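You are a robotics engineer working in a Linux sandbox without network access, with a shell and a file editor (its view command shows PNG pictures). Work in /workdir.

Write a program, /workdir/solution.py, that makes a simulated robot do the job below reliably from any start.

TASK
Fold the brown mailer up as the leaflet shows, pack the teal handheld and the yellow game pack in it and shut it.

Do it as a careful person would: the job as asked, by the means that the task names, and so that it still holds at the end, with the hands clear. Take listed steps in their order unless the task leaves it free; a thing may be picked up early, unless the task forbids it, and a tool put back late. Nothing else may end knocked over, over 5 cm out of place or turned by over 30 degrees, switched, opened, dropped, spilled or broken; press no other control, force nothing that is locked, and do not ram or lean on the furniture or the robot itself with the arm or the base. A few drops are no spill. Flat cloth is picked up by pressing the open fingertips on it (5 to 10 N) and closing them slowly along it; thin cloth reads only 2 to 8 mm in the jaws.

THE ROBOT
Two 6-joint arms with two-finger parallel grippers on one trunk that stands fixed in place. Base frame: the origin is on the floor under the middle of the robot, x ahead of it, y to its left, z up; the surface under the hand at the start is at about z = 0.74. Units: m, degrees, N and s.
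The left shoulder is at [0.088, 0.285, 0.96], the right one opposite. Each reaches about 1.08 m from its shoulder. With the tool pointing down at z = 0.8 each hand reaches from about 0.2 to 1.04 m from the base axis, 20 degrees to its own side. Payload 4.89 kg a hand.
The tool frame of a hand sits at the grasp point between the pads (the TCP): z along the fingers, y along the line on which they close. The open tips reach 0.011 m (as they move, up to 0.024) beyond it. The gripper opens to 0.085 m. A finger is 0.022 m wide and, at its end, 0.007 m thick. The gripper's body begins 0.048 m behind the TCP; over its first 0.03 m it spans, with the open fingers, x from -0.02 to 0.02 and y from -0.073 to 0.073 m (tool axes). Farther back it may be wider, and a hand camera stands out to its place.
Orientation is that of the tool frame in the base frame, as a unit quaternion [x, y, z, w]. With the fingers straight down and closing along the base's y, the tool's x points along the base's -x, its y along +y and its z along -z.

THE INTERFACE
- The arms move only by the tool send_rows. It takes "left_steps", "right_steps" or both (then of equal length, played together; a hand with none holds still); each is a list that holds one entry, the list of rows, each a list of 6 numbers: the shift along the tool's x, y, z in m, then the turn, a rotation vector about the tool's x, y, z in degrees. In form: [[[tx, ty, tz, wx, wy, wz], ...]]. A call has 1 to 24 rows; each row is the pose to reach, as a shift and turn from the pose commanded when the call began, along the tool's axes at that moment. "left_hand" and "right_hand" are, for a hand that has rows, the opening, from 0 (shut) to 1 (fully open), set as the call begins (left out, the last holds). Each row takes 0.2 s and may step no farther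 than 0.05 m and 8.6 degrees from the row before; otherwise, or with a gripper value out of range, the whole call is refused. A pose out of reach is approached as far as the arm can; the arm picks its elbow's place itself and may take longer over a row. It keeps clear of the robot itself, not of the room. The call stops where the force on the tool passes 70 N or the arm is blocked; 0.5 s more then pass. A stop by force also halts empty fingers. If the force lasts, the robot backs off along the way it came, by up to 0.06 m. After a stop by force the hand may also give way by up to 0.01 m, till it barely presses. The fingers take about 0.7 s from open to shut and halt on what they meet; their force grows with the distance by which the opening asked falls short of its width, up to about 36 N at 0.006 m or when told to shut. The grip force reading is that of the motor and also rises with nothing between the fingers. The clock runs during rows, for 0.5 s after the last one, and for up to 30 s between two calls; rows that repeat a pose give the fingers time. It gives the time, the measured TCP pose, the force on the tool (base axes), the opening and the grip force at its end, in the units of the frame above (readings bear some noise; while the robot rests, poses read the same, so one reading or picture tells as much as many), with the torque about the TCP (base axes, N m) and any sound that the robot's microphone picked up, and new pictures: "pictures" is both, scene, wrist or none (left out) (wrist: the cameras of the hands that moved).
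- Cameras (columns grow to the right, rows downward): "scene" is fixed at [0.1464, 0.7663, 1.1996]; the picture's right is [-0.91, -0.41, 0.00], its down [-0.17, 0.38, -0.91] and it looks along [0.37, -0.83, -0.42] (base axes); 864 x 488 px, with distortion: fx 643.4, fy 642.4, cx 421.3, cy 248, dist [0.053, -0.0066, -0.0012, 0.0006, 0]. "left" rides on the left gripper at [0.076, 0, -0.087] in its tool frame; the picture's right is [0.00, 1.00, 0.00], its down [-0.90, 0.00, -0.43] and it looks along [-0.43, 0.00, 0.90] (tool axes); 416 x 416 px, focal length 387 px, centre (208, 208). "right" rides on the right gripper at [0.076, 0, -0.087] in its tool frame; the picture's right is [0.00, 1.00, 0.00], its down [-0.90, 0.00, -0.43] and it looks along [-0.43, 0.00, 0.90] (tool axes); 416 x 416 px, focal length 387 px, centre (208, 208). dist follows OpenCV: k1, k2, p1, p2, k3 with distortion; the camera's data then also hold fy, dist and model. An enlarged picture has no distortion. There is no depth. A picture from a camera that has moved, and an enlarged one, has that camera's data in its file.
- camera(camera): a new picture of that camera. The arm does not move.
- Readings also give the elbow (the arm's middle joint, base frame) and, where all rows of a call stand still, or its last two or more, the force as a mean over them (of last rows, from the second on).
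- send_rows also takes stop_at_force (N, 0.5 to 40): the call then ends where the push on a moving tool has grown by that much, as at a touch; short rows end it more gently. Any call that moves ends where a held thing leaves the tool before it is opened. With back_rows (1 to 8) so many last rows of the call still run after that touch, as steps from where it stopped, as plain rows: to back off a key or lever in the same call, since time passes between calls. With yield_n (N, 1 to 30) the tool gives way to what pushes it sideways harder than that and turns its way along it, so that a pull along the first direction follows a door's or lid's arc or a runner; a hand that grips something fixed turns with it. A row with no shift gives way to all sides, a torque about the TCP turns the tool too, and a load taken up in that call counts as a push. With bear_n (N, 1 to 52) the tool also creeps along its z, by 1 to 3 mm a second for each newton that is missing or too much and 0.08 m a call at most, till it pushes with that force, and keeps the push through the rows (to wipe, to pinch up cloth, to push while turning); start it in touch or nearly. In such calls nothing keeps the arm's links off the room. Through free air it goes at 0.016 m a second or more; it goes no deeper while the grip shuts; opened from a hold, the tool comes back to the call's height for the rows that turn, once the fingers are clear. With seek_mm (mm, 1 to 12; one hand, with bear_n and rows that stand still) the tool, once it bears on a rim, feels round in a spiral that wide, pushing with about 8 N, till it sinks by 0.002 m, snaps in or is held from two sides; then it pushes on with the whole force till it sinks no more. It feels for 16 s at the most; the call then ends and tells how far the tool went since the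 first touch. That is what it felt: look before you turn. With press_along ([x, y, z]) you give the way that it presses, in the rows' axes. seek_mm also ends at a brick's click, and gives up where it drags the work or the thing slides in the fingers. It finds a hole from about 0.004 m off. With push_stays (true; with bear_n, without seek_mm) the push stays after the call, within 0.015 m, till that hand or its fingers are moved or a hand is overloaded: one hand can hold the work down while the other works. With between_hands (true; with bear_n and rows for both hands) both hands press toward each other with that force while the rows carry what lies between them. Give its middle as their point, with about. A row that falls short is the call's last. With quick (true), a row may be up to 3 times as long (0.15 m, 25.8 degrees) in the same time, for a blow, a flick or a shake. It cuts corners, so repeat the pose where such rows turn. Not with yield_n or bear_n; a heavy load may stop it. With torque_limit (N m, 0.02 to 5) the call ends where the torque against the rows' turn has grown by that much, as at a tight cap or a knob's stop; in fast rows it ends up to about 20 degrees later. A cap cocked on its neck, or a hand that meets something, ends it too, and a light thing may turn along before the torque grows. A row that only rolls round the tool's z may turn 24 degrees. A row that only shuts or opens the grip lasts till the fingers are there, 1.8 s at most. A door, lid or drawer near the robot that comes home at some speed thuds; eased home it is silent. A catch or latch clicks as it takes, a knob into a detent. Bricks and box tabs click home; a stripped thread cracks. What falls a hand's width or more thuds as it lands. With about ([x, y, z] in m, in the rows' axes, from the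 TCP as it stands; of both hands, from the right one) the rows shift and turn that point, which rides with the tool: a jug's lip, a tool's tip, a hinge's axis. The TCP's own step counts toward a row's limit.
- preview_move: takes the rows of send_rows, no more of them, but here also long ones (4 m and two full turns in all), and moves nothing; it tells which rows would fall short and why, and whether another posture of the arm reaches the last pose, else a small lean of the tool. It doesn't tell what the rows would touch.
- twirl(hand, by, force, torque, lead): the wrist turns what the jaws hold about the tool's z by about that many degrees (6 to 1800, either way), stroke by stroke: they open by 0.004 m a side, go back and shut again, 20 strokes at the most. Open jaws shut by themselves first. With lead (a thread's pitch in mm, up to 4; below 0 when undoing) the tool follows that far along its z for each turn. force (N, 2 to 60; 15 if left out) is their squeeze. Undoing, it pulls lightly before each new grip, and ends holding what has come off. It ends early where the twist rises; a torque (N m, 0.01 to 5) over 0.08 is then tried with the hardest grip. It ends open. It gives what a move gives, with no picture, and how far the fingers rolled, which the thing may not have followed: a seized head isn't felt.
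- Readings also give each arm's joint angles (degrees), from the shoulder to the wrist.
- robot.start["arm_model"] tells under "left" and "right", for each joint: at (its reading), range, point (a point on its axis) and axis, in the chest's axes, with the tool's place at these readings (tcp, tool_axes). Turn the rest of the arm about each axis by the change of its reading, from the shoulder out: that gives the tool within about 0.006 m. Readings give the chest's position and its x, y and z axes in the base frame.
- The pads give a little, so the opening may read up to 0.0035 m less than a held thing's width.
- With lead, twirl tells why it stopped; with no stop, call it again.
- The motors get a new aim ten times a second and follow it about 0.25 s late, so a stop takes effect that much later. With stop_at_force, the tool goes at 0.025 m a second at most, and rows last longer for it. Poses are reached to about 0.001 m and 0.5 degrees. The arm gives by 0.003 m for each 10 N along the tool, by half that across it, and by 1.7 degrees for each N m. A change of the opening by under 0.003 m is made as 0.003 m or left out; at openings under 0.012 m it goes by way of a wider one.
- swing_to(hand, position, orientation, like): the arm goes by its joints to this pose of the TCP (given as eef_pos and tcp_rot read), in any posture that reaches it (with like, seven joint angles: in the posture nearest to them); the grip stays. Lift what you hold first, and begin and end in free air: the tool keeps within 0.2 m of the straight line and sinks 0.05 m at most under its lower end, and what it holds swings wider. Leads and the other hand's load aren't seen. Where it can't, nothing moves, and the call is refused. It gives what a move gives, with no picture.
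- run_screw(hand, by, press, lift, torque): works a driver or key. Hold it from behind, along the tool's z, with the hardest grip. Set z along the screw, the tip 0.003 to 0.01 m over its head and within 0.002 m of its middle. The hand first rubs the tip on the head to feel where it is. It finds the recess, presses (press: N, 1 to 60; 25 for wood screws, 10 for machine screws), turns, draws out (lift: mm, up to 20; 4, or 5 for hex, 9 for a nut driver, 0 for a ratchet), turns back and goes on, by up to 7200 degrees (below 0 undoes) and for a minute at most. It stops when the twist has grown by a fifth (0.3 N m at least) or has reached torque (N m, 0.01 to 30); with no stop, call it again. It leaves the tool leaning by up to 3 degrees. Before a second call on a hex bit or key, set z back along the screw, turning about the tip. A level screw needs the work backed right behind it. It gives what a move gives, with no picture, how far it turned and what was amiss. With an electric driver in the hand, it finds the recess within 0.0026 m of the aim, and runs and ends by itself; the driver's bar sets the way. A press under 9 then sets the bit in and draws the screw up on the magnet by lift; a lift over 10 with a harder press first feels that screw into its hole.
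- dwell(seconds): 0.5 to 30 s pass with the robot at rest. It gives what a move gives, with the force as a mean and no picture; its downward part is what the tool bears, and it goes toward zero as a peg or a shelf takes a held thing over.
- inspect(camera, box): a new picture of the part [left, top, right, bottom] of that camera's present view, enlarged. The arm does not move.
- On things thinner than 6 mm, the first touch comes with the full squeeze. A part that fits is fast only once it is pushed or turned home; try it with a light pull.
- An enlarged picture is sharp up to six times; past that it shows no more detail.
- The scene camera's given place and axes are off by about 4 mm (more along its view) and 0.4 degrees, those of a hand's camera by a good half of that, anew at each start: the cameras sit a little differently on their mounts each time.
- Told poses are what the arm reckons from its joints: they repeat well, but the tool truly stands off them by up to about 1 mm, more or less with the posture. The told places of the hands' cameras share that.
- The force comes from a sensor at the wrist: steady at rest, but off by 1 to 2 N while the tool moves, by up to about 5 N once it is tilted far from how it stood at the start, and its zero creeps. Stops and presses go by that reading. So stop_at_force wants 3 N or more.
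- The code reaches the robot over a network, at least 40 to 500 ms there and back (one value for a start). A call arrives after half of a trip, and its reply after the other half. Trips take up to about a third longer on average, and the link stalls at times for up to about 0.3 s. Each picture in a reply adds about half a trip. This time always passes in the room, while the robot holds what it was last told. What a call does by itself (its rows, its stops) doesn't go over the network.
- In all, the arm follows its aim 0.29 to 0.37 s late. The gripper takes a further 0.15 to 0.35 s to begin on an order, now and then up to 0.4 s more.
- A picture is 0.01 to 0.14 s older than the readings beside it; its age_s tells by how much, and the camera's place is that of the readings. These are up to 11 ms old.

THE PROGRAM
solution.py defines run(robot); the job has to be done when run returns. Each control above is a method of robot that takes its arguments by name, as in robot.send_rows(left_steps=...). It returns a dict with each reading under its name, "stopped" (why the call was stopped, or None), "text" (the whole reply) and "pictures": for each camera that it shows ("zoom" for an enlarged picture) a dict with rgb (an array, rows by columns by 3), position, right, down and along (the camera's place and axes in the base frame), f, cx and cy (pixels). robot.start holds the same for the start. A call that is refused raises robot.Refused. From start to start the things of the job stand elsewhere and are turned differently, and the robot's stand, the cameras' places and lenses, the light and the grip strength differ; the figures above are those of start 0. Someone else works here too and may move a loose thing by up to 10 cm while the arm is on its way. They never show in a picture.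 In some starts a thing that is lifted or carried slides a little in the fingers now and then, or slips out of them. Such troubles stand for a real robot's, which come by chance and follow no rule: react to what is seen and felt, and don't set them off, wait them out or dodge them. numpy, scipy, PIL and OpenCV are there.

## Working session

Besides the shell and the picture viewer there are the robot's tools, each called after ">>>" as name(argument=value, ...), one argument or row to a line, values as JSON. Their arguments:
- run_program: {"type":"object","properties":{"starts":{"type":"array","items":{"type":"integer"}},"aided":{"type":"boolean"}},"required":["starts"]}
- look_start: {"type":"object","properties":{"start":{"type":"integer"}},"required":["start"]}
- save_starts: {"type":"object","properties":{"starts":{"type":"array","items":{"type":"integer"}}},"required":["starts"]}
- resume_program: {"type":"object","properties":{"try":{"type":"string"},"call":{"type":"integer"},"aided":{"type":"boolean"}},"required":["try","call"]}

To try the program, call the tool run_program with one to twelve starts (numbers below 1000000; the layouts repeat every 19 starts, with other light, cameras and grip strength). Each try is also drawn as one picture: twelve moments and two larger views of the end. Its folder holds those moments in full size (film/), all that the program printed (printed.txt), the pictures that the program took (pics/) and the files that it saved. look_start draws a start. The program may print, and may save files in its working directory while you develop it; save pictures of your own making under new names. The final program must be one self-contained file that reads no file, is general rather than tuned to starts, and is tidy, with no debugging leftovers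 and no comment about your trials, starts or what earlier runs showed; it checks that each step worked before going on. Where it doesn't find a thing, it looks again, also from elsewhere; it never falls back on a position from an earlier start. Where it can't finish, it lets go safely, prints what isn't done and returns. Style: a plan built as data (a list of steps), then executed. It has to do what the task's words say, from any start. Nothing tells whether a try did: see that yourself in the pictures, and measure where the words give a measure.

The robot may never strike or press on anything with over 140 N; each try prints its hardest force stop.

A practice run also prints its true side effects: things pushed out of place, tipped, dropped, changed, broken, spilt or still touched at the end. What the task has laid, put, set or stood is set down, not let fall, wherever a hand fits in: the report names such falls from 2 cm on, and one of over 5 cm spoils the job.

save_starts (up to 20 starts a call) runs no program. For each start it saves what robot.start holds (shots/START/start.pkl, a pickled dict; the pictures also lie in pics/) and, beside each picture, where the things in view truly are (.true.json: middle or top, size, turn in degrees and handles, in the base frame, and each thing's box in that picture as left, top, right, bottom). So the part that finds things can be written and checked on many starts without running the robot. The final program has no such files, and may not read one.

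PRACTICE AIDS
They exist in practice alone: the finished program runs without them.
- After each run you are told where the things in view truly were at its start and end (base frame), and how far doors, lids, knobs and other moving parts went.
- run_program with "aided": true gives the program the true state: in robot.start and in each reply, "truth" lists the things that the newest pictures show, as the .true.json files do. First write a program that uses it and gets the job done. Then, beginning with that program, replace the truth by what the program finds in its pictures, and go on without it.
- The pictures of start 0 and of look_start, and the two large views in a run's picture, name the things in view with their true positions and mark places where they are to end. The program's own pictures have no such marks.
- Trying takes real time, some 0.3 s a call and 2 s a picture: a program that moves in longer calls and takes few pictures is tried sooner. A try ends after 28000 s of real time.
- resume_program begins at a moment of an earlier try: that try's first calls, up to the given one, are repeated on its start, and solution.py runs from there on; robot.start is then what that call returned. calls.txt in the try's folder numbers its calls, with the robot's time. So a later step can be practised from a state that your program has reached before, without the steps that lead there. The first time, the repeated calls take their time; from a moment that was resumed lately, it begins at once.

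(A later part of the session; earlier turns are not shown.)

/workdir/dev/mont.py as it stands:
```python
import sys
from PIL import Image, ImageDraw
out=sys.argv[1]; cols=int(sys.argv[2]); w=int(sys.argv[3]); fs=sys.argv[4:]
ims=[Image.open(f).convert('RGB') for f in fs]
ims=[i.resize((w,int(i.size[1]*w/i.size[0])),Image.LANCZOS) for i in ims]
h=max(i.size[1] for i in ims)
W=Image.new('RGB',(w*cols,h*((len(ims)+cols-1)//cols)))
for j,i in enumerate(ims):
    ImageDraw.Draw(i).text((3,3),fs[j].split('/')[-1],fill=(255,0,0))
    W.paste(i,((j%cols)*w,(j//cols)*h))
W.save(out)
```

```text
truly, at the end (base frame, m): brown mailer middle [0.484, 0.008, 0.741], turned -89.0 degrees; teal handheld middle [0.513, 0.008, 0.752], turned 91.0 degrees; brown mailer inside top [0.488, 0.008, 0.743], turned -89.0 degrees; yellow game pack middle [0.46, 0.022, 0.751], turned -90.0 degrees; brown mailer left wall top middle [0.483, 0.101, 0.8], turned to 93.7 degrees (shut 90.0, open 0.0); brown mailer right wall top middle [0.485, -0.084, 0.801], turned to 88.9 degrees (shut 90.0, open 0.0); brown mailer right front ear middle [0.453, -0.085, 0.77], turned to 89.5 degrees (shut 90.0, open 0.0); brown mailer left lid wing middle [0.484, 0.091, 0.777], turned to 95.9 degrees (shut 90.0, open 0.0); brown mailer right lid wing middle [0.486, -0.075, 0.777], turned to 93.4 degrees (shut 90.0, open 0.0); brown mailer lid middle [0.485, 0.008, 0.798], turned to 91.5 degrees (shut 90.0, open 0.0); brown mailer left outer wall middle [0.483, 0.104, 0.771], turned to 89.5 degrees (shut 90.0, open 0.0); brown mailer right outer wall middle [0.485, -0.088, 0.771], turned to 89.5 degrees (shut 90.0, open 0.0); brown mailer left inner wall middle [0.484, 0.097, 0.771], turned to 85.6 degrees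 (shut 90.0, open 0.0); brown mailer right inner wall middle [0.485, -0.081, 0.772], turned to 90.4 degrees (shut 90.0, open 0.0); brown mailer front wall middle [0.427, 0.008, 0.771], turned to 89.3 degrees (shut 90.0, open 0.0); brown mailer tuck flap middle [0.431, 0.008, 0.77], turned to 88.1 degrees (shut 90.0, open 0.0)
truly, parts that move: brown mailer right inner wall turns from 90 (shut) to 0 (open) degrees: 0 at the start, 0 to 130.8 on the way, 90.4 at the end; brown mailer right wall top turns from 90 (shut) to 0 (open) degrees: 0 at the start, -0.6 to 90.7 on the way, 88.9 at the end; brown mailer left back ear turns from 90 (shut) to 0 (open) degrees: 0 at the start, -49.6 to 156.4 on the way, 89.5 at the end; brown mailer left inner wall turns from 90 (shut) to 0 (open) degrees: 0 at the start, 0 to 140.3 on the way, 85.6 at the end; brown mailer left wall top turns from 90 (shut) to 0 (open) degrees: 0 at the start, 0 to 95 on the way, 93.7 at the end; brown mailer right outer wall turns from 90 (shut) to 0 (open) degrees: -0 at the start, -0.1 to 90.4 on the way, 89.5 at the end; brown mailer left outer wall turns from 90 (shut) to 0 (open) degrees: -0 at the start, -0.1 to 90.5 on the way, 89.5 at the end; brown mailer left lid wing turns from 90 (shut) to 0 (open) degrees: 0 at the start, 0 to 166.1 on the way, 95.9 at the end
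The mailer is folded, packed and shut.

start 25102: the program ran to its end; ended at 809 s after 369 calls; force stops 0; side effects: none; picture: runs/077_start25102/film.png
truly, at the start (base frame, m): brown mailer middle [0.399, 0.02, 0.741], turned -106.0 degrees; teal handheld middle [0.588, -0.244, 0.749], turned -22.0 degrees; brown mailer inside top [0.403, 0.019, 0.743], turned -106.0 degrees; yellow game pack middle [0.699, 0.081, 0.748], turned -114.0 degrees; brown mailer right lid wing middle [0.534, -0.13, 0.741], turned to 0.0 degrees (shut 90.0, open 0.0); mailer leaflet middle [0.913, 0.073, 0.873], turned -85.0 degrees; brown mailer left lid wing middle [0.593, 0.074, 0.741], turned to 0.0 degrees (shut 90.0, open 0.0); brown mailer right back ear middle [0.447, -0.116, 0.741], turned to 0.0 degrees (shut 90.0, open 0.0); brown mailer left back ear middle [0.513, 0.109, 0.741], turned to 0.0 degrees (shut 90.0, open 0.0); brown mailer tuck flap middle [0.64, -0.05, 0.741], turned to -0.0 degrees (shut 90.0, open 0.0); yellow cloth middle [0.64, -0.414, 0.756], its own corners [[0.615, -0.345, 0.741], [0.564, -0.428, 0.741], [0.694, -0.533, 0.741], [0.734, -0.355, 0.741]], 34% lying open; brown mailer lid middle [0.562, -0.028, 0.741], turned to -0.0 degrees (shut 90.0, open 0.0); brown mailer left inner wall middle [0.452, 0.203, 0.741], turned to 0.0 degrees (shut 90.0, open 0.0); brown mailer right inner wall middle [0.346, -0.163, 0.741], turned to 0.0 degrees (shut 90.0, open 0.0); brown mailer right wall top middle [0.355, -0.132, 0.741], turned to 0.0 degrees (shut 90.0, open 0.0); brown mailer right outer wall middle [0.364, -0.1, 0.741], turned to -0.0 degrees (shut 90.0, open 0.0)
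truly, at the end (base frame, m): brown mailer middle [0.421, 0.019, 0.741], turned -90.0 degrees; teal handheld middle [0.449, 0.016, 0.752], turned 90.0 degrees; brown mailer inside top [0.425, 0.019, 0.743], turned -90.0 degrees; yellow game pack middle [0.397, 0.033, 0.751], turned -91.0 degrees; brown mailer left wall top middle [0.421, 0.112, 0.8], turned to 92.9 degrees (shut 90.0, open 0.0); brown mailer right wall top middle [0.42, -0.074, 0.8], turned to 92.1 degrees (shut 90.0, open 0.0); brown mailer left front ear middle [0.389, 0.112, 0.77], turned to 89.5 degrees (shut 90.0, open 0.0); brown mailer right front ear middle [0.388, -0.073, 0.77], turned to 89.5 degrees (shut 90.0, open 0.0); brown mailer left lid wing middle [0.422, 0.101, 0.777], turned to 95.6 degrees (shut 90.0, open 0.0); brown mailer right lid wing middle [0.421, -0.064, 0.777], turned to 95.0 degrees (shut 90.0, open 0.0); brown mailer lid middle [0.421, 0.019, 0.798], turned to 91.4 degrees (shut 90.0, open 0.0); brown mailer left outer wall middle [0.421, 0.115, 0.771], turned to 89.5 degrees (shut 90.0, open 0.0); brown mailer right outer wall middle [0.42, -0.077, 0.771], turned to 89.5 degrees (shut 90.0, open 0.0); brown mailer left inner wall middle [0.421, 0.108, 0.771], turned to 86.4 degrees (shut 90.0, open 0.0); brown mailer right inner wall middle [0.42, -0.07, 0.771], turned to 87.2 degrees (shut 90.0, open 0.0); brown mailer front wall middle [0.364, 0.019, 0.771], turned to 89.3 degrees (shut 90.0, open 0.0)
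truly, parts that move: brown mailer right lid wing turns from 90 (shut) to 0 (open) degrees: 0 at the start, 0 to 165.5 on the way, 95 at the end; brown mailer left lid wing turns from 90 (shut) to 0 (open) degrees: 0 at the start, 0 to 166.2 on the way, 95.6 at the end; brown mailer right back ear turns from 90 (shut) to 0 (open) degrees: 0 at the start, -50.2 to 149.9 on the way, 89.5 at the end; brown mailer left back ear turns from 90 (shut) to 0 (open) degrees: 0 at the start, -50.2 to 159.5 on the way, 89.5 at the end; brown mailer tuck flap turns from 90 (shut) to 0 (open) degrees: -0 at the start, -13.1 to 120.3 on the way, 88.1 at the end; brown mailer lid turns from 90 (shut) to 0 (open) degrees: -0 at the start, -54.4 to 91.4 on the way, 91.4 at the end; brown mailer left inner wall turns from 90 (shut) to 0 (open) degrees: 0 at the start, 0 to 140.5 on the way, 86.4 at the end; brown mailer right inner wall turns from 90 (shut) to 0 (open) degrees: 0 at the start, 0 to 131.2 on the way, 87.2 at the end
The mailer is folded, packed and shut.

start 27890: the program ran to its end; ended at 767 s after 359 calls; force stops 0; side effects: none; picture: runs/077_start27890/film.png
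truly, at the start (base frame, m): brown mailer middle [0.313, -0.005, 0.741], turned -93.0 degrees; teal handheld middle [0.516, -0.277, 0.749], turned 110.0 degrees; brown mailer inside top [0.317, -0.005, 0.743], turned -93.0 degrees; yellow game pack middle [0.424, 0.194, 0.748], turned -64.0 degrees; mailer leaflet middle [0.715, -0.158, 0.873], turned -92.0 degrees; brown mailer left lid wing middle [0.489, 0.092, 0.741], turned to 0.0 degrees (shut 90.0, open 0.0); brown mailer left back ear middle [0.403, 0.108, 0.741], turned to 0.0 degrees (shut 90.0, open 0.0); brown mailer left inner wall middle [0.323, 0.185, 0.741], turned to 0.0 degrees (shut 90.0, open 0.0); brown mailer tuck flap middle [0.563, -0.018, 0.741], turned to -0.0 degrees (shut 90.0, open 0.0); brown mailer left wall top middle [0.321, 0.153, 0.741], turned to 0.0 degrees (shut 90.0, open 0.0); brown mailer lid middle [0.483, -0.014, 0.741], turned to -0.0 degrees (shut 90.0, open 0.0); brown mailer right lid wing middle [0.478, -0.12, 0.741], turned to 0.0 degrees (shut 90.0, open 0.0); brown mailer left outer wall middle [0.319, 0.12, 0.741], turned to -0.0 degrees (shut 90.0, open 0.0); yellow cloth middle [0.54, -0.464, 0.756], its own corners [[0.515, -0.395, 0.741], [0.464, -0.478, 0.741], [0.594, -0.583, 0.741], [0.634, -0.405, 0.741]], 34% lying open; brown mailer back wall middle [0.399, -0.01, 0.741], turned to -0.0 degrees (shut 90.0, open 0.0); brown mailer right back ear middle [0.391, -0.127, 0.741], turned to 0.0 degrees (shut 90.0, open 0.0)
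truly, at the end (base frame, m): brown mailer middle [0.386, -0.011, 0.741], turned -90.0 degrees; teal handheld middle [0.415, -0.014, 0.752], turned 90.0 degrees; brown mailer inside top [0.39, -0.011, 0.743], turned -90.0 degrees; yellow game pack middle [0.362, 0.003, 0.751], turned -90.0 degrees; brown mailer right wall top middle [0.387, -0.103, 0.8], turned to 92.3 degrees (shut 90.0, open 0.0); brown mailer left wall top middle [0.386, 0.082, 0.8], turned to 93.5 degrees (shut 90.0, open 0.0); brown mailer right front ear middle [0.355, -0.103, 0.77], turned to 89.5 degrees (shut 90.0, open 0.0); brown mailer right lid wing middle [0.387, -0.094, 0.777], turned to 94.1 degrees (shut 90.0, open 0.0); brown mailer left lid wing middle [0.387, 0.072, 0.777], turned to 93.8 degrees (shut 90.0, open 0.0); brown mailer lid middle [0.387, -0.011, 0.798], turned to 91.2 degrees (shut 90.0, open 0.0); brown mailer right outer wall middle [0.387, -0.107, 0.771], turned to 89.5 degrees (shut 90.0, open 0.0); brown mailer right inner wall middle [0.387, -0.1, 0.771], turned to 87.0 degrees (shut 90.0, open 0.0); brown mailer left outer wall middle [0.386, 0.085, 0.771], turned to 89.5 degrees (shut 90.0, open 0.0); brown mailer left inner wall middle [0.386, 0.078, 0.771], turned to 85.8 degrees (shut 90.0, open 0.0); brown mailer front wall middle [0.33, -0.011, 0.771], turned to 89.2 degrees (shut 90.0, open 0.0); brown mailer tuck flap middle [0.333, -0.011, 0.77], turned to 88.3 degrees (shut 90.0, open 0.0)
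truly, parts that move: brown mailer left lid wing turns from 90 (shut) to 0 (open) degrees: 0 at the start, 0 to 163.9 on the way, 93.8 at the end; brown mailer left back ear turns from 90 (shut) to 0 (open) degrees: 0 at the start, -57.7 to 155.9 on the way, 89.5 at the end; brown mailer left inner wall turns from 90 (shut) to 0 (open) degrees: 0 at the start, 0 to 140.2 on the way, 85.8 at the end; brown mailer tuck flap turns from 90 (shut) to 0 (open) degrees: -0 at the start, -13.8 to 118.8 on the way, 88.3 at the end; brown mailer left wall top turns from 90 (shut) to 0 (open) degrees: 0 at the start, 0 to 94.7 on the way, 93.5 at the end; brown mailer lid turns from 90 (shut) to 0 (open) degrees: -0 at the start, -56.1 to 91.2 on the way, 91.2 at the end; brown mailer right lid wing turns from 90 (shut) to 0 (open) degrees: 0 at the start, 0 to 163.3 on the way, 94.1 at the end; brown mailer left outer wall turns from 90 (shut) to 0 (open) degrees: -0 at the start, -0.1 to 90.5 on the way, 89.5 at the end
The mailer is folded, packed and shut.

start 30311: the program ran to its end; ended at 792 s after 385 calls; force stops 0; side effects: none; picture: runs/077_start30311/film.png
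truly, at the start (base frame, m): brown mailer middle [0.384, 0.05, 0.741], turned -71.0 degrees; teal handheld middle [0.58, -0.196, 0.749], turned -48.0 degrees; brown mailer inside top [0.388, 0.051, 0.743], turned -71.0 degrees; yellow game pack middle [0.572, 0.311, 0.748], turned -104.0 degrees; brown mailer left lid wing middle [0.512, 0.206, 0.741], turned to 0.0 degrees (shut 90.0, open 0.0); brown mailer right inner wall middle [0.446, -0.131, 0.741], turned to 0.0 degrees (shut 90.0, open 0.0); brown mailer right wall top middle [0.435, -0.1, 0.741], turned to 0.0 degrees (shut 90.0, open 0.0); brown mailer right back ear middle [0.502, -0.034, 0.741], turned to 0.0 degrees (shut 90.0, open 0.0); brown mailer tuck flap middle [0.622, 0.131, 0.741], turned to -0.0 degrees (shut 90.0, open 0.0); brown mailer right outer wall middle [0.425, -0.069, 0.741], turned to -0.0 degrees (shut 90.0, open 0.0); brown mailer left back ear middle [0.427, 0.188, 0.741], turned to 0.0 degrees (shut 90.0, open 0.0); brown mailer lid middle [0.546, 0.105, 0.741], turned to -0.0 degrees (shut 90.0, open 0.0); brown mailer right lid wing middle [0.581, 0.005, 0.741], turned to 0.0 degrees (shut 90.0, open 0.0); brown mailer back wall middle [0.466, 0.078, 0.741], turned to -0.0 degrees (shut 90.0, open 0.0); yellow cloth middle [0.54, -0.364, 0.756], its own corners [[0.515, -0.295, 0.741], [0.464, -0.378, 0.741], [0.594, -0.483, 0.741], [0.634, -0.305, 0.741]], 34% lying open; brown mailer right front ear middle [0.342, -0.088, 0.741], turned to -0.0 degrees (shut 90.0, open 0.0)
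truly, at the end (base frame, m): brown mailer middle [0.418, 0.029, 0.741], turned -89.0 degrees; teal handheld middle [0.446, 0.034, 0.752], turned 91.0 degrees; brown mailer inside top [0.422, 0.029, 0.743], turned -89.0 degrees; yellow game pack middle [0.393, 0.043, 0.751], turned -89.0 degrees; brown mailer left wall top middle [0.416, 0.122, 0.8], turned to 91.5 degrees (shut 90.0, open 0.0); brown mailer right wall top middle [0.419, -0.064, 0.801], turned to 88.4 degrees (shut 90.0, open 0.0); brown mailer right front ear middle [0.387, -0.064, 0.77], turned to 89.5 degrees (shut 90.0, open 0.0); brown mailer left lid wing middle [0.416, 0.112, 0.777], turned to 95.0 degrees (shut 90.0, open 0.0); brown mailer right lid wing middle [0.42, -0.053, 0.777], turned to 96.4 degrees (shut 90.0, open 0.0); brown mailer lid middle [0.418, 0.029, 0.798], turned to 91.2 degrees (shut 90.0, open 0.0); brown mailer left outer wall middle [0.416, 0.125, 0.771], turned to 89.5 degrees (shut 90.0, open 0.0); brown mailer left inner wall middle [0.416, 0.118, 0.771], turned to 87.8 degrees (shut 90.0, open 0.0); brown mailer right outer wall middle [0.419, -0.067, 0.771], turned to 89.5 degrees (shut 90.0, open 0.0); brown mailer right inner wall middle [0.419, -0.06, 0.772], turned to 90.9 degrees (shut 90.0, open 0.0); brown mailer front wall middle [0.361, 0.028, 0.771], turned to 89.2 degrees (shut 90.0, open 0.0); brown mailer tuck flap middle [0.364, 0.028, 0.77], turned to 88.4 degrees (shut 90.0, open 0.0)
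truly, parts that move: brown mailer left lid wing turns from 90 (shut) to 0 (open) degrees: 0 at the start, 0 to 164.4 on the way, 95 at the end; brown mailer right inner wall turns from 90 (shut) to 0 (open) degrees: 0 at the start, 0 to 130.9 on the way, 90.9 at the end; brown mailer right wall top turns from 90 (shut) to 0 (open) degrees: 0 at the start, -0.5 to 90.9 on the way, 88.4 at the end; brown mailer right back ear turns from 90 (shut) to 0 (open) degrees: 0 at the start, -48.6 to 150.5 on the way, 89.5 at the end; brown mailer tuck flap turns from 90 (shut) to 0 (open) degrees: -0 at the start, -16.3 to 125.3 on the way, 88.4 at the end; brown mailer right outer wall turns from 90 (shut) to 0 (open) degrees: -0 at the start, -0.1 to 90.9 on the way, 89.5 at the end; brown mailer left back ear turns from 90 (shut) to 0 (open) degrees: 0 at the start, -48.6 to 156 on the way, 89.5 at the end; brown mailer lid turns from 90 (shut) to 0 (open) degrees: -0 at the start, -57.1 to 91.2 on the way, 91.2 at the end
Trying to pack the handheld: stopped in row 4 (right hand): the held thing left the tool; the commanded pose is now the measured one
The mailer is folded, packed and shut.

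start 33333: the program ran to its end; ended at 768 s after 346 calls; force stops 0; side effects: none; picture: runs/077_start33333/film.png
truly, at the start (base frame, m): brown mailer middle [0.386, 0.003, 0.741], turned -97.0 degrees; teal handheld middle [0.615, -0.2, 0.749], turned 21.0 degrees; brown mailer inside top [0.39, 0.002, 0.743], turned -97.0 degrees; yellow game pack middle [0.522, 0.257, 0.748], turned -34.0 degrees; brown mailer right lid wing middle [0.543, -0.123, 0.741], turned to 0.0 degrees (shut 90.0, open 0.0); brown mailer right back ear middle [0.456, -0.124, 0.741], turned to 0.0 degrees (shut 90.0, open 0.0); brown mailer left lid wing middle [0.568, 0.088, 0.741], turned to 0.0 degrees (shut 90.0, open 0.0); brown mailer left back ear middle [0.484, 0.109, 0.741], turned to 0.0 degrees (shut 90.0, open 0.0); brown mailer tuck flap middle [0.635, -0.027, 0.741], turned to -0.0 degrees (shut 90.0, open 0.0); brown mailer lid middle [0.555, -0.018, 0.741], turned to -0.0 degrees (shut 90.0, open 0.0); yellow cloth middle [0.64, -0.414, 0.756], its own corners [[0.615, -0.345, 0.741], [0.564, -0.428, 0.741], [0.694, -0.533, 0.741], [0.734, -0.355, 0.741]], 34% lying open; brown mailer right inner wall middle [0.363, -0.187, 0.741], turned to 0.0 degrees (shut 90.0, open 0.0); brown mailer right wall top middle [0.367, -0.155, 0.741], turned to 0.0 degrees (shut 90.0, open 0.0); brown mailer left inner wall middle [0.408, 0.192, 0.741], turned to 0.0 degrees (shut 90.0, open 0.0); brown mailer right outer wall middle [0.371, -0.122, 0.741], turned to -0.0 degrees (shut 90.0, open 0.0); brown mailer back wall middle [0.471, -0.008, 0.741], turned to -0.0 degrees (shut 90.0, open 0.0)
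truly, at the end (base frame, m): brown mailer middle [0.396, 0.0, 0.741], turned -90.0 degrees; teal handheld middle [0.424, -0.001, 0.752], turned 90.0 degrees; brown mailer inside top [0.4, 0.0, 0.743], turned -90.0 degrees; yellow game pack middle [0.374, 0.012, 0.751], turned -90.0 degrees; brown mailer left wall top middle [0.396, 0.092, 0.8], turned to 93.3 degrees (shut 90.0, open 0.0); brown mailer right wall top middle [0.396, -0.093, 0.801], turned to 89.6 degrees (shut 90.0, open 0.0); brown mailer right front ear middle [0.364, -0.093, 0.77], turned to 89.5 degrees (shut 90.0, open 0.0); brown mailer left lid wing middle [0.397, 0.082, 0.777], turned to 95.7 degrees (shut 90.0, open 0.0); brown mailer right lid wing middle [0.396, -0.083, 0.777], turned to 95.5 degrees (shut 90.0, open 0.0); brown mailer lid middle [0.396, 0.0, 0.798], turned to 91.4 degrees (shut 90.0, open 0.0); brown mailer left outer wall middle [0.396, 0.096, 0.771], turned to 89.5 degrees (shut 90.0, open 0.0); brown mailer left inner wall middle [0.396, 0.088, 0.771], turned to 86.0 degrees (shut 90.0, open 0.0); brown mailer right outer wall middle [0.396, -0.097, 0.771], turned to 89.5 degrees (shut 90.0, open 0.0); brown mailer right inner wall middle [0.396, -0.089, 0.772], turned to 89.7 degrees (shut 90.0, open 0.0); brown mailer front wall middle [0.339, 0.0, 0.771], turned to 89.3 degrees (shut 90.0, open 0.0); brown mailer tuck flap middle [0.342, 0.0, 0.77], turned to 88.1 degrees (shut 90.0, open 0.0)
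truly, parts that move: brown mailer right lid wing turns from 90 (shut) to 0 (open) degrees: 0 at the start, 0 to 166.9 on the way, 95.5 at the end; brown mailer right back ear turns from 90 (shut) to 0 (open) degrees: 0 at the start, -48.1 to 150.3 on the way, 89.5 at the end; brown mailer left lid wing turns from 90 (shut) to 0 (open) degrees: 0 at the start, 0 to 166.5 on the way, 95.7 at the end; brown mailer left back ear turns from 90 (shut) to 0 (open) degrees: 0 at the start, -48.1 to 155.8 on the way, 89.5 at the end; brown mailer tuck flap turns from 90 (shut) to 0 (open) degrees: -0 at the start, -13.3 to 118.4 on the way, 88.1 at the end; brown mailer lid turns from 90 (shut) to 0 (open) degrees: -0 at the start, -55.5 to 91.5 on the way, 91.4 at the end; brown mailer right inner wall turns from 90 (shut) to 0 (open) degrees: 0 at the start, 0 to 128.8 on the way, 89.7 at the end; brown mailer right wall top turns from 90 (shut) to 0 (open) degrees: 0 at the start, -0.2 to 91.7 on the way, 89.6 at the end
The mailer is folded, packed and shut.

start 36047: the program ran to its end; ended at 788 s after 376 calls; force stops 0; side effects: none; picture: runs/077_start36047/film.png
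truly, at the start (base frame, m): brown mailer middle [0.49, 0.09, 0.741], turned -96.0 degrees; teal handheld middle [0.609, -0.185, 0.749], turned 32.0 degrees; brown mailer inside top [0.494, 0.089, 0.743], turned -96.0 degrees; yellow game pack middle [0.657, 0.271, 0.748], turned -140.0 degrees; brown mailer right lid wing middle [0.649, -0.034, 0.741], turned to 0.0 degrees (shut 90.0, open 0.0); brown mailer left inner wall middle [0.51, 0.279, 0.741], turned to 0.0 degrees (shut 90.0, open 0.0); brown mailer left wall top middle [0.507, 0.247, 0.741], turned to 0.0 degrees (shut 90.0, open 0.0); brown mailer right back ear middle [0.561, -0.036, 0.741], turned to 0.0 degrees (shut 90.0, open 0.0); brown mailer left outer wall middle [0.503, 0.215, 0.741], turned to -0.0 degrees (shut 90.0, open 0.0); brown mailer left back ear middle [0.586, 0.197, 0.741], turned to 0.0 degrees (shut 90.0, open 0.0); yellow cloth middle [0.69, -0.364, 0.756], its own corners [[0.665, -0.295, 0.741], [0.614, -0.378, 0.741], [0.744, -0.483, 0.741], [0.784, -0.305, 0.741]], 34% lying open; mailer leaflet middle [0.927, -0.044, 0.873], turned -97.0 degrees; brown mailer right inner wall middle [0.469, -0.1, 0.741], turned to 0.0 degrees (shut 90.0, open 0.0); brown mailer right wall top middle [0.473, -0.068, 0.741], turned to 0.0 degrees (shut 90.0, open 0.0); brown mailer left lid wing middle [0.671, 0.177, 0.741], turned to 0.0 degrees (shut 90.0, open 0.0); brown mailer right outer wall middle [0.476, -0.035, 0.741], turned to -0.0 degrees (shut 90.0, open 0.0)
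truly, at the end (base frame, m): brown mailer middle [0.501, 0.032, 0.741], turned -89.0 degrees; teal handheld middle [0.529, 0.034, 0.752], turned 91.0 degrees; brown mailer inside top [0.505, 0.032, 0.743], turned -89.0 degrees; yellow game pack middle [0.477, 0.045, 0.751], turned -90.0 degrees; brown mailer right wall top middle [0.502, -0.061, 0.8], turned to 91.5 degrees (shut 90.0, open 0.0); brown mailer left wall top middle [0.5, 0.124, 0.8], turned to 91.1 degrees (shut 90.0, open 0.0); brown mailer right front ear middle [0.47, -0.061, 0.77], turned to 89.5 degrees (shut 90.0, open 0.0); brown mailer left front ear middle [0.468, 0.124, 0.77], turned to 89.5 degrees (shut 90.0, open 0.0); brown mailer right lid wing middle [0.502, -0.051, 0.777], turned to 95.8 degrees (shut 90.0, open 0.0); brown mailer left lid wing middle [0.5, 0.114, 0.777], turned to 95.1 degrees (shut 90.0, open 0.0); brown mailer lid middle [0.501, 0.032, 0.798], turned to 91.2 degrees (shut 90.0, open 0.0); brown mailer right outer wall middle [0.502, -0.064, 0.771], turned to 89.5 degrees (shut 90.0, open 0.0); brown mailer left outer wall middle [0.499, 0.128, 0.771], turned to 89.5 degrees (shut 90.0, open 0.0); brown mailer right inner wall middle [0.502, -0.057, 0.771], turned to 87.8 degrees (shut 90.0, open 0.0); brown mailer left inner wall middle [0.5, 0.121, 0.771], turned to 88.2 degrees (shut 90.0, open 0.0); brown mailer front wall middle [0.444, 0.031, 0.771], turned to 89.2 degrees (shut 90.0, open 0.0)
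truly, parts that move: brown mailer right lid wing turns from 90 (shut) to 0 (open) degrees: 0 at the start, 0 to 167.6 on the way, 95.8 at the end; brown mailer left inner wall turns from 90 (shut) to 0 (open) degrees: 0 at the start, 0 to 139.4 on the way, 88.2 at the end; brown mailer left wall top turns from 90 (shut) to 0 (open) degrees: 0 at the start, 0 to 94.2 on the way, 91.1 at the end; brown mailer right back ear turns from 90 (shut) to 0 (open) degrees: 0 at the start, -53.4 to 148.9 on the way, 89.5 at the end; brown mailer left outer wall turns from 90 (shut) to 0 (open) degrees: -0 at the start, -0 to 90.5 on the way, 89.5 at the end; brown mailer left back ear turns from 90 (shut) to 0 (open) degrees: 0 at the start, -53.4 to 159.3 on the way, 89.6 at the end; brown mailer right inner wall turns from 90 (shut) to 0 (open) degrees: 0 at the start, 0 to 130.8 on the way, 87.8 at the end; brown mailer right wall top turns from 90 (shut) to 0 (open) degrees: 0 at the start, -0.6 to 93 on the way, 91.5 at the end
The mailer is folded, packed and shut.

start 40404: the program ran to its end; ended at 777 s after 379 calls; force stops 0; side effects: none; picture: runs/077_start40404/film.png
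truly, at the start (base frame, m): brown mailer middle [0.481, 0.012, 0.741], turned -78.0 degrees; teal handheld middle [0.656, -0.191, 0.749], turned -31.0 degrees; brown mailer inside top [0.485, 0.013, 0.743], turned -78.0 degrees; yellow game pack middle [0.567, 0.295, 0.748], turned -133.0 degrees; brown mailer right inner wall middle [0.52, -0.175, 0.741], turned to 0.0 degrees (shut 90.0, open 0.0); brown mailer right wall top middle [0.514, -0.143, 0.741], turned to 0.0 degrees (shut 90.0, open 0.0); brown mailer right outer wall middle [0.507, -0.111, 0.741], turned to -0.0 degrees (shut 90.0, open 0.0); yellow cloth middle [0.69, -0.364, 0.756], its own corners [[0.665, -0.295, 0.741], [0.614, -0.378, 0.741], [0.744, -0.483, 0.741], [0.784, -0.305, 0.741]], 34% lying open; brown mailer right back ear middle [0.588, -0.086, 0.741], turned to 0.0 degrees (shut 90.0, open 0.0); brown mailer left lid wing middle [0.627, 0.151, 0.741], turned to 0.0 degrees (shut 90.0, open 0.0); brown mailer left back ear middle [0.54, 0.144, 0.741], turned to 0.0 degrees (shut 90.0, open 0.0); brown mailer left inner wall middle [0.442, 0.198, 0.741], turned to 0.0 degrees (shut 90.0, open 0.0); brown mailer right front ear middle [0.422, -0.12, 0.741], turned to -0.0 degrees (shut 90.0, open 0.0); brown mailer left wall top middle [0.449, 0.167, 0.741], turned to 0.0 degrees (shut 90.0, open 0.0); brown mailer right lid wing middle [0.671, -0.057, 0.741], turned to 0.0 degrees (shut 90.0, open 0.0); brown mailer left outer wall middle [0.456, 0.135, 0.741], turned to -0.0 degrees (shut 90.0, open 0.0)
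truly, at the end (base frame, m): brown mailer middle [0.492, 0.007, 0.741], turned -89.0 degrees; teal handheld middle [0.521, 0.007, 0.752], turned 91.0 degrees; brown mailer inside top [0.496, 0.007, 0.743], turned -89.0 degrees; yellow game pack middle [0.469, 0.02, 0.751], turned -89.0 degrees; brown mailer right wall top middle [0.493, -0.086, 0.8], turned to 92.2 degrees (shut 90.0, open 0.0); brown mailer left wall top middle [0.491, 0.1, 0.8], turned to 93.1 degrees (shut 90.0, open 0.0); brown mailer right front ear middle [0.461, -0.086, 0.77], turned to 89.5 degrees (shut 90.0, open 0.0); brown mailer right lid wing middle [0.493, -0.076, 0.777], turned to 94.9 degrees (shut 90.0, open 0.0); brown mailer left lid wing middle [0.492, 0.09, 0.777], turned to 94.9 degrees (shut 90.0, open 0.0); brown mailer lid middle [0.493, 0.007, 0.798], turned to 91.3 degrees (shut 90.0, open 0.0); brown mailer right outer wall middle [0.493, -0.089, 0.771], turned to 89.5 degrees (shut 90.0, open 0.0); brown mailer left outer wall middle [0.491, 0.103, 0.771], turned to 89.5 degrees (shut 90.0, open 0.0); brown mailer right inner wall middle [0.493, -0.082, 0.771], turned to 87.1 degrees (shut 90.0, open 0.0); brown mailer left inner wall middle [0.491, 0.096, 0.771], turned to 86.2 degrees (shut 90.0, open 0.0); brown mailer front wall middle [0.435, 0.006, 0.771], turned to 89.3 degrees (shut 90.0, open 0.0); brown mailer tuck flap middle [0.438, 0.006, 0.77], turned to 88.3 degrees (shut 90.0, open 0.0)
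truly, parts that move: brown mailer right inner wall turns from 90 (shut) to 0 (open) degrees: 0 at the start, 0 to 131.3 on the way, 87.1 at the end; brown mailer right wall top turns from 90 (shut) to 0 (open) degrees: 0 at the start, -0.6 to 94.5 on the way, 92.2 at the end; brown mailer right outer wall turns from 90 (shut) to 0 (open) degrees: -0 at the start, -0 to 90.5 on the way, 89.5 at the end; brown mailer right back ear turns from 90 (shut) to 0 (open) degrees: 0 at the start, -53.1 to 151 on the way, 89.5 at the end; brown mailer left lid wing turns from 90 (shut) to 0 (open) degrees: 0 at the start, 0 to 165.2 on the way, 94.9 at the end; brown mailer left back ear turns from 90 (shut) to 0 (open) degrees: 0 at the start, -53.1 to 159.1 on the way, 89.5 at the end; brown mailer left inner wall turns from 90 (shut) to 0 (open) degrees: 0 at the start, 0 to 139.8 on the way, 86.2 at the end; brown mailer right front ear turns from 90 (shut) to 0 (open) degrees: -0 at the start, -44.5 to 151.2 on the way, 89.5 at the end
The mailer is folded, packed and shut.

start 44871: the program ran to its end; ended at 829 s after 363 calls; force stops 0; side effects: none; picture: runs/077_start44871/film.png
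truly, at the start (base frame, m): brown mailer middle [0.448, 0.027, 0.741], turned -62.0 degrees; teal handheld middle [0.571, -0.239, 0.749], turned -87.0 degrees; brown mailer inside top [0.451, 0.029, 0.743], turned -62.0 degrees; yellow game pack middle [0.455, 0.257, 0.748], turned 134.0 degrees; brown mailer right inner wall middle [0.537, -0.142, 0.741], turned to 0.0 degrees (shut 90.0, open 0.0); brown mailer right wall top middle [0.522, -0.113, 0.741], turned to 0.0 degrees (shut 90.0, open 0.0); brown mailer right outer wall middle [0.506, -0.084, 0.741], turned to -0.0 degrees (shut 90.0, open 0.0); brown mailer right front ear middle [0.428, -0.116, 0.741], turned to -0.0 degrees (shut 90.0, open 0.0); brown mailer left lid wing middle [0.55, 0.201, 0.741], turned to 0.0 degrees (shut 90.0, open 0.0); brown mailer right back ear middle [0.578, -0.037, 0.741], turned to 0.0 degrees (shut 90.0, open 0.0); brown mailer tuck flap middle [0.67, 0.144, 0.741], turned to -0.0 degrees (shut 90.0, open 0.0); brown mailer left back ear middle [0.468, 0.17, 0.741], turned to 0.0 degrees (shut 90.0, open 0.0); brown mailer lid middle [0.599, 0.107, 0.741], turned to -0.0 degrees (shut 90.0, open 0.0); yellow cloth middle [0.54, -0.414, 0.756], its own corners [[0.515, -0.345, 0.741], [0.464, -0.428, 0.741], [0.594, -0.533, 0.741], [0.634, -0.355, 0.741]], 34% lying open; brown mailer right lid wing middle [0.649, 0.013, 0.741], turned to 0.0 degrees (shut 90.0, open 0.0); brown mailer front wall middle [0.372, -0.013, 0.741], turned to 0.0 degrees (shut 90.0, open 0.0)
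truly, at the end (base frame, m): brown mailer middle [0.461, 0.027, 0.741], turned -90.0 degrees; teal handheld middle [0.49, 0.027, 0.752], turned -90.0 degrees; brown mailer inside top [0.465, 0.027, 0.743], turned -90.0 degrees; yellow game pack middle [0.436, 0.042, 0.751], turned 90.0 degrees; brown mailer left wall top middle [0.461, 0.12, 0.8], turned to 92.9 degrees (shut 90.0, open 0.0); brown mailer right wall top middle [0.461, -0.065, 0.8], turned to 92.4 degrees (shut 90.0, open 0.0); brown mailer right front ear middle [0.429, -0.065, 0.77], turned to 89.5 degrees (shut 90.0, open 0.0); brown mailer left lid wing middle [0.462, 0.109, 0.777], turned to 96.5 degrees (shut 90.0, open 0.0); brown mailer right lid wing middle [0.461, -0.055, 0.777], turned to 96.0 degrees (shut 90.0, open 0.0); brown mailer lid middle [0.461, 0.027, 0.798], turned to 91.3 degrees (shut 90.0, open 0.0); brown mailer left outer wall middle [0.461, 0.123, 0.771], turned to 89.5 degrees (shut 90.0, open 0.0); brown mailer left inner wall middle [0.461, 0.116, 0.771], turned to 86.4 degrees (shut 90.0, open 0.0); brown mailer right outer wall middle [0.461, -0.069, 0.771], turned to 89.5 degrees (shut 90.0, open 0.0); brown mailer right inner wall middle [0.461, -0.061, 0.771], turned to 86.9 degrees (shut 90.0, open 0.0); brown mailer front wall middle [0.404, 0.027, 0.771], turned to 89.3 degrees (shut 90.0, open 0.0); brown mailer tuck flap middle [0.407, 0.027, 0.77], turned to 88.3 degrees (shut 90.0, open 0.0)
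truly, parts that move: brown mailer right inner wall turns from 90 (shut) to 0 (open) degrees: 0 at the start, 0 to 129.4 on the way, 86.9 at the end; brown mailer right wall top turns from 90 (shut) to 0 (open) degrees: 0 at the start, -0.5 to 94.4 on the way, 92.4 at the end; brown mailer right outer wall turns from 90 (shut) to 0 (open) degrees: -0 at the start, -0.1 to 90.5 on the way, 89.5 at the end; brown mailer right front ear turns from 90 (shut) to 0 (open) degrees: -0 at the start, -41.6 to 150.7 on the way, 89.5 at the end; brown mailer left lid wing turns from 90 (shut) to 0 (open) degrees: 0 at the start, 0 to 167.1 on the way, 96.5 at the end; brown mailer right back ear turns from 90 (shut) to 0 (open) degrees: 0 at the start, -50.9 to 149.3 on the way, 89.5 at the end; brown mailer tuck flap turns from 90 (shut) to 0 (open) degrees: -0 at the start, -13.4 to 118.6 on the way, 88.3 at the end; brown mailer left back ear turns from 90 (shut) to 0 (open) degrees: 0 at the start, -50.9 to 156.2 on the way, 89.5 at the end
The mailer is folded, packed and shut.

start 50005: the program ran to its end; ended at 804 s after 363 calls; force stops 0; side effects: none; picture: runs/077_start50005/film.png
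truly, at the start (base frame, m): brown mailer middle [0.39, 0.013, 0.741], turned -111.0 degrees; teal handheld middle [0.642, -0.224, 0.749], turned -103.0 degrees; brown mailer inside top [0.393, 0.012, 0.743], turned -111.0 degrees; yellow game pack middle [0.634, 0.092, 0.748], turned 155.0 degrees; brown mailer left back ear middle [0.512, 0.092, 0.741], turned to 0.0 degrees (shut 90.0, open 0.0); brown mailer left inner wall middle [0.46, 0.191, 0.741], turned to 0.0 degrees (shut 90.0, open 0.0); brown mailer left wall top middle [0.448, 0.161, 0.741], turned to 0.0 degrees (shut 90.0, open 0.0); brown mailer left outer wall middle [0.436, 0.13, 0.741], turned to -0.0 degrees (shut 90.0, open 0.0); brown mailer left lid wing middle [0.588, 0.049, 0.741], turned to 0.0 degrees (shut 90.0, open 0.0); brown mailer back wall middle [0.47, -0.018, 0.741], turned to -0.0 degrees (shut 90.0, open 0.0); brown mailer left front ear middle [0.354, 0.154, 0.741], turned to -0.0 degrees (shut 90.0, open 0.0); brown mailer right lid wing middle [0.51, -0.148, 0.741], turned to 0.0 degrees (shut 90.0, open 0.0); brown mailer lid middle [0.548, -0.049, 0.741], turned to -0.0 degrees (shut 90.0, open 0.0); yellow cloth middle [0.59, -0.464, 0.756], its own corners [[0.565, -0.395, 0.741], [0.514, -0.478, 0.741], [0.644, -0.583, 0.741], [0.684, -0.405, 0.741]], 34% lying open; brown mailer tuck flap middle [0.623, -0.079, 0.741], turned to -0.0 degrees (shut 90.0, open 0.0); brown mailer right back ear middle [0.426, -0.127, 0.741], turned to 0.0 degrees (shut 90.0, open 0.0)
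truly, at the end (base frame, m): brown mailer middle [0.418, 0.01, 0.741], turned -90.0 degrees; teal handheld middle [0.447, 0.01, 0.752], turned -90.0 degrees; brown mailer inside top [0.422, 0.01, 0.743], turned -90.0 degrees; yellow game pack middle [0.397, 0.024, 0.751], turned -90.0 degrees; brown mailer right wall top middle [0.419, -0.083, 0.801], turned to 89.7 degrees (shut 90.0, open 0.0); brown mailer left wall top middle [0.418, 0.102, 0.8], turned to 92.4 degrees (shut 90.0, open 0.0); brown mailer right front ear middle [0.387, -0.083, 0.77], turned to 89.5 degrees (shut 90.0, open 0.0); brown mailer right lid wing middle [0.419, -0.072, 0.777], turned to 96.4 degrees (shut 90.0, open 0.0); brown mailer left lid wing middle [0.418, 0.092, 0.777], turned to 95.8 degrees (shut 90.0, open 0.0); brown mailer lid middle [0.419, 0.01, 0.798], turned to 91.2 degrees (shut 90.0, open 0.0); brown mailer right outer wall middle [0.419, -0.086, 0.771], turned to 89.5 degrees (shut 90.0, open 0.0); brown mailer right inner wall middle [0.419, -0.079, 0.772], turned to 89.6 degrees (shut 90.0, open 0.0); brown mailer left outer wall middle [0.418, 0.106, 0.771], turned to 89.5 degrees (shut 90.0, open 0.0); brown mailer left inner wall middle [0.418, 0.099, 0.771], turned to 86.9 degrees (shut 90.0, open 0.0); brown mailer front wall middle [0.362, 0.009, 0.771], turned to 89.2 degrees (shut 90.0, open 0.0); brown mailer tuck flap middle [0.365, 0.009, 0.77], turned to 88.3 degrees (shut 90.0, open 0.0)
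truly, parts that move: brown mailer left back ear turns from 90 (shut) to 0 (open) degrees: 0 at the start, -45.9 to 157.7 on the way, 89.5 at the end; brown mailer left inner wall turns from 90 (shut) to 0 (open) degrees: 0 at the start, 0 to 140.4 on the way, 86.9 at the end; brown mailer left wall top turns from 90 (shut) to 0 (open) degrees: 0 at the start, 0 to 94.5 on the way, 92.4 at the end; brown mailer left outer wall turns from 90 (shut) to 0 (open) degrees: -0 at the start, -0.1 to 90.5 on the way, 89.5 at the end; brown mailer left lid wing turns from 90 (shut) to 0 (open) degrees: 0 at the start, 0 to 166.5 on the way, 95.8 at the end; brown mailer back wall turns from 90 (shut) to 0 (open) degrees: -0 at the start, -0 to 151.4 on the way, 91.2 at the end; brown mailer left front ear turns from 90 (shut) to 0 (open) degrees: -0 at the start, -46.2 to 155.2 on the way, 89.5 at the end; brown mailer right lid wing turns from 90 (shut) to 0 (open) degrees: 0 at the start, 0 to 168.6 on the way, 96.4 at the end
The mailer is folded, packed and shut.

start 56789: the program ran to its end; ended at 873 s after 362 calls; force stops 0; side effects: none; picture: runs/077_start56789/film.png
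truly, at the start (base frame, m): brown mailer middle [0.313, -0.005, 0.741], turned -93.0 degrees; teal handheld middle [0.516, -0.277, 0.749], turned 110.0 degrees; brown mailer inside top [0.317, -0.005, 0.743], turned -93.0 degrees; yellow game pack middle [0.424, 0.194, 0.748], turned -64.0 degrees; mailer leaflet middle [0.715, -0.158, 0.873], turned -92.0 degrees; brown mailer left lid wing middle [0.489, 0.092, 0.741], turned to 0.0 degrees (shut 90.0, open 0.0); brown mailer right lid wing middle [0.478, -0.12, 0.741], turned to 0.0 degrees (shut 90.0, open 0.0); brown mailer tuck flap middle [0.563, -0.018, 0.741], turned to -0.0 degrees (shut 90.0, open 0.0); brown mailer left back ear middle [0.403, 0.108, 0.741], turned to 0.0 degrees (shut 90.0, open 0.0); brown mailer right back ear middle [0.391, -0.127, 0.741], turned to 0.0 degrees (shut 90.0, open 0.0); brown mailer lid middle [0.483, -0.014, 0.741], turned to -0.0 degrees (shut 90.0, open 0.0); brown mailer right inner wall middle [0.303, -0.196, 0.741], turned to 0.0 degrees (shut 90.0, open 0.0); brown mailer right wall top middle [0.304, -0.163, 0.741], turned to 0.0 degrees (shut 90.0, open 0.0); brown mailer right outer wall middle [0.306, -0.13, 0.741], turned to -0.0 degrees (shut 90.0, open 0.0); brown mailer back wall middle [0.399, -0.01, 0.741], turned to -0.0 degrees (shut 90.0, open 0.0); brown mailer left inner wall middle [0.323, 0.185, 0.741], turned to 0.0 degrees (shut 90.0, open 0.0)
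truly, at the end (base frame, m): brown mailer middle [0.395, 0.031, 0.741], turned -90.0 degrees; teal handheld middle [0.423, 0.032, 0.752], turned 90.0 degrees; brown mailer inside top [0.399, 0.031, 0.743], turned -90.0 degrees; yellow game pack middle [0.371, 0.047, 0.751], turned -90.0 degrees; brown mailer left wall top middle [0.394, 0.124, 0.8], turned to 91.1 degrees (shut 90.0, open 0.0); brown mailer right wall top middle [0.395, -0.061, 0.801], turned to 89.8 degrees (shut 90.0, open 0.0); brown mailer right front ear middle [0.363, -0.061, 0.77], turned to 89.5 degrees (shut 90.0, open 0.0); brown mailer left lid wing middle [0.395, 0.114, 0.777], turned to 95.6 degrees (shut 90.0, open 0.0); brown mailer right lid wing middle [0.396, -0.051, 0.777], turned to 96.5 degrees (shut 90.0, open 0.0); brown mailer lid middle [0.395, 0.031, 0.798], turned to 91.3 degrees (shut 90.0, open 0.0); brown mailer left outer wall middle [0.394, 0.127, 0.771], turned to 89.5 degrees (shut 90.0, open 0.0); brown mailer right outer wall middle [0.395, -0.065, 0.771], turned to 89.5 degrees (shut 90.0, open 0.0); brown mailer right inner wall middle [0.395, -0.057, 0.772], turned to 89.5 degrees (shut 90.0, open 0.0); brown mailer left inner wall middle [0.394, 0.12, 0.771], turned to 88.2 degrees (shut 90.0, open 0.0); brown mailer front wall middle [0.338, 0.031, 0.771], turned to 89.3 degrees (shut 90.0, open 0.0); brown mailer tuck flap middle [0.341, 0.031, 0.77], turned to 88.3 degrees (shut 90.0, open 0.0)
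truly, parts that move: brown mailer left lid wing turns from 90 (shut) to 0 (open) degrees: 0 at the start, 0 to 164.9 on the way, 95.6 at the end; brown mailer right lid wing turns from 90 (shut) to 0 (open) degrees: 0 at the start, 0 to 167.2 on the way, 96.5 at the end; brown mailer tuck flap turns from 90 (shut) to 0 (open) degrees: -0 at the start, -13.4 to 121 on the way, 88.3 at the end; brown mailer left back ear turns from 90 (shut) to 0 (open) degrees: 0 at the start, -49.8 to 156.8 on the way, 89.5 at the end; brown mailer right back ear turns from 90 (shut) to 0 (open) degrees: 0 at the start, -49.8 to 151.4 on the way, 89.5 at the end; brown mailer lid turns from 90 (shut) to 0 (open) degrees: -0 at the start, -56.6 to 91.3 on the way, 91.3 at the end; brown mailer right inner wall turns from 90 (shut) to 0 (open) degrees: 0 at the start, 0 to 131.9 on the way, 89.5 at the end; brown mailer right wall top turns from 90 (shut) to 0 (open) degrees: 0 at the start, -0.4 to 94 on the way, 89.8 at the end
The mailer is folded, packed and shut.
```

```bash
cd /workdir && cmp solution.py final_074.py && echo same
files=""; for d in runs/077_start*; do f=$(ls $d/pics/*.png | tail -1); n=$(basename $d); cp $f tmp/end_${n#077_start}.png; files="$files tmp/end_${n#077_start}.png"; done; python3 dev/mont.py tmp/v.png 4 380 $files; cp tmp/v.png tmp/ends077.png
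python3 dev/mont.py tmp/v.png 5 320 $(ls runs/077_start30311/pics/*.png | tail -20); cp tmp/v.png tmp/slip30311.png; cat runs/077_start*/printed.txt | sort | uniq -c
```

```text
same
     12 The mailer is folded, packed and shut.
      1 Trying to pack the handheld: stopped in row 4 (right hand): the held thing left the tool; the commanded pose is now the measured one
```

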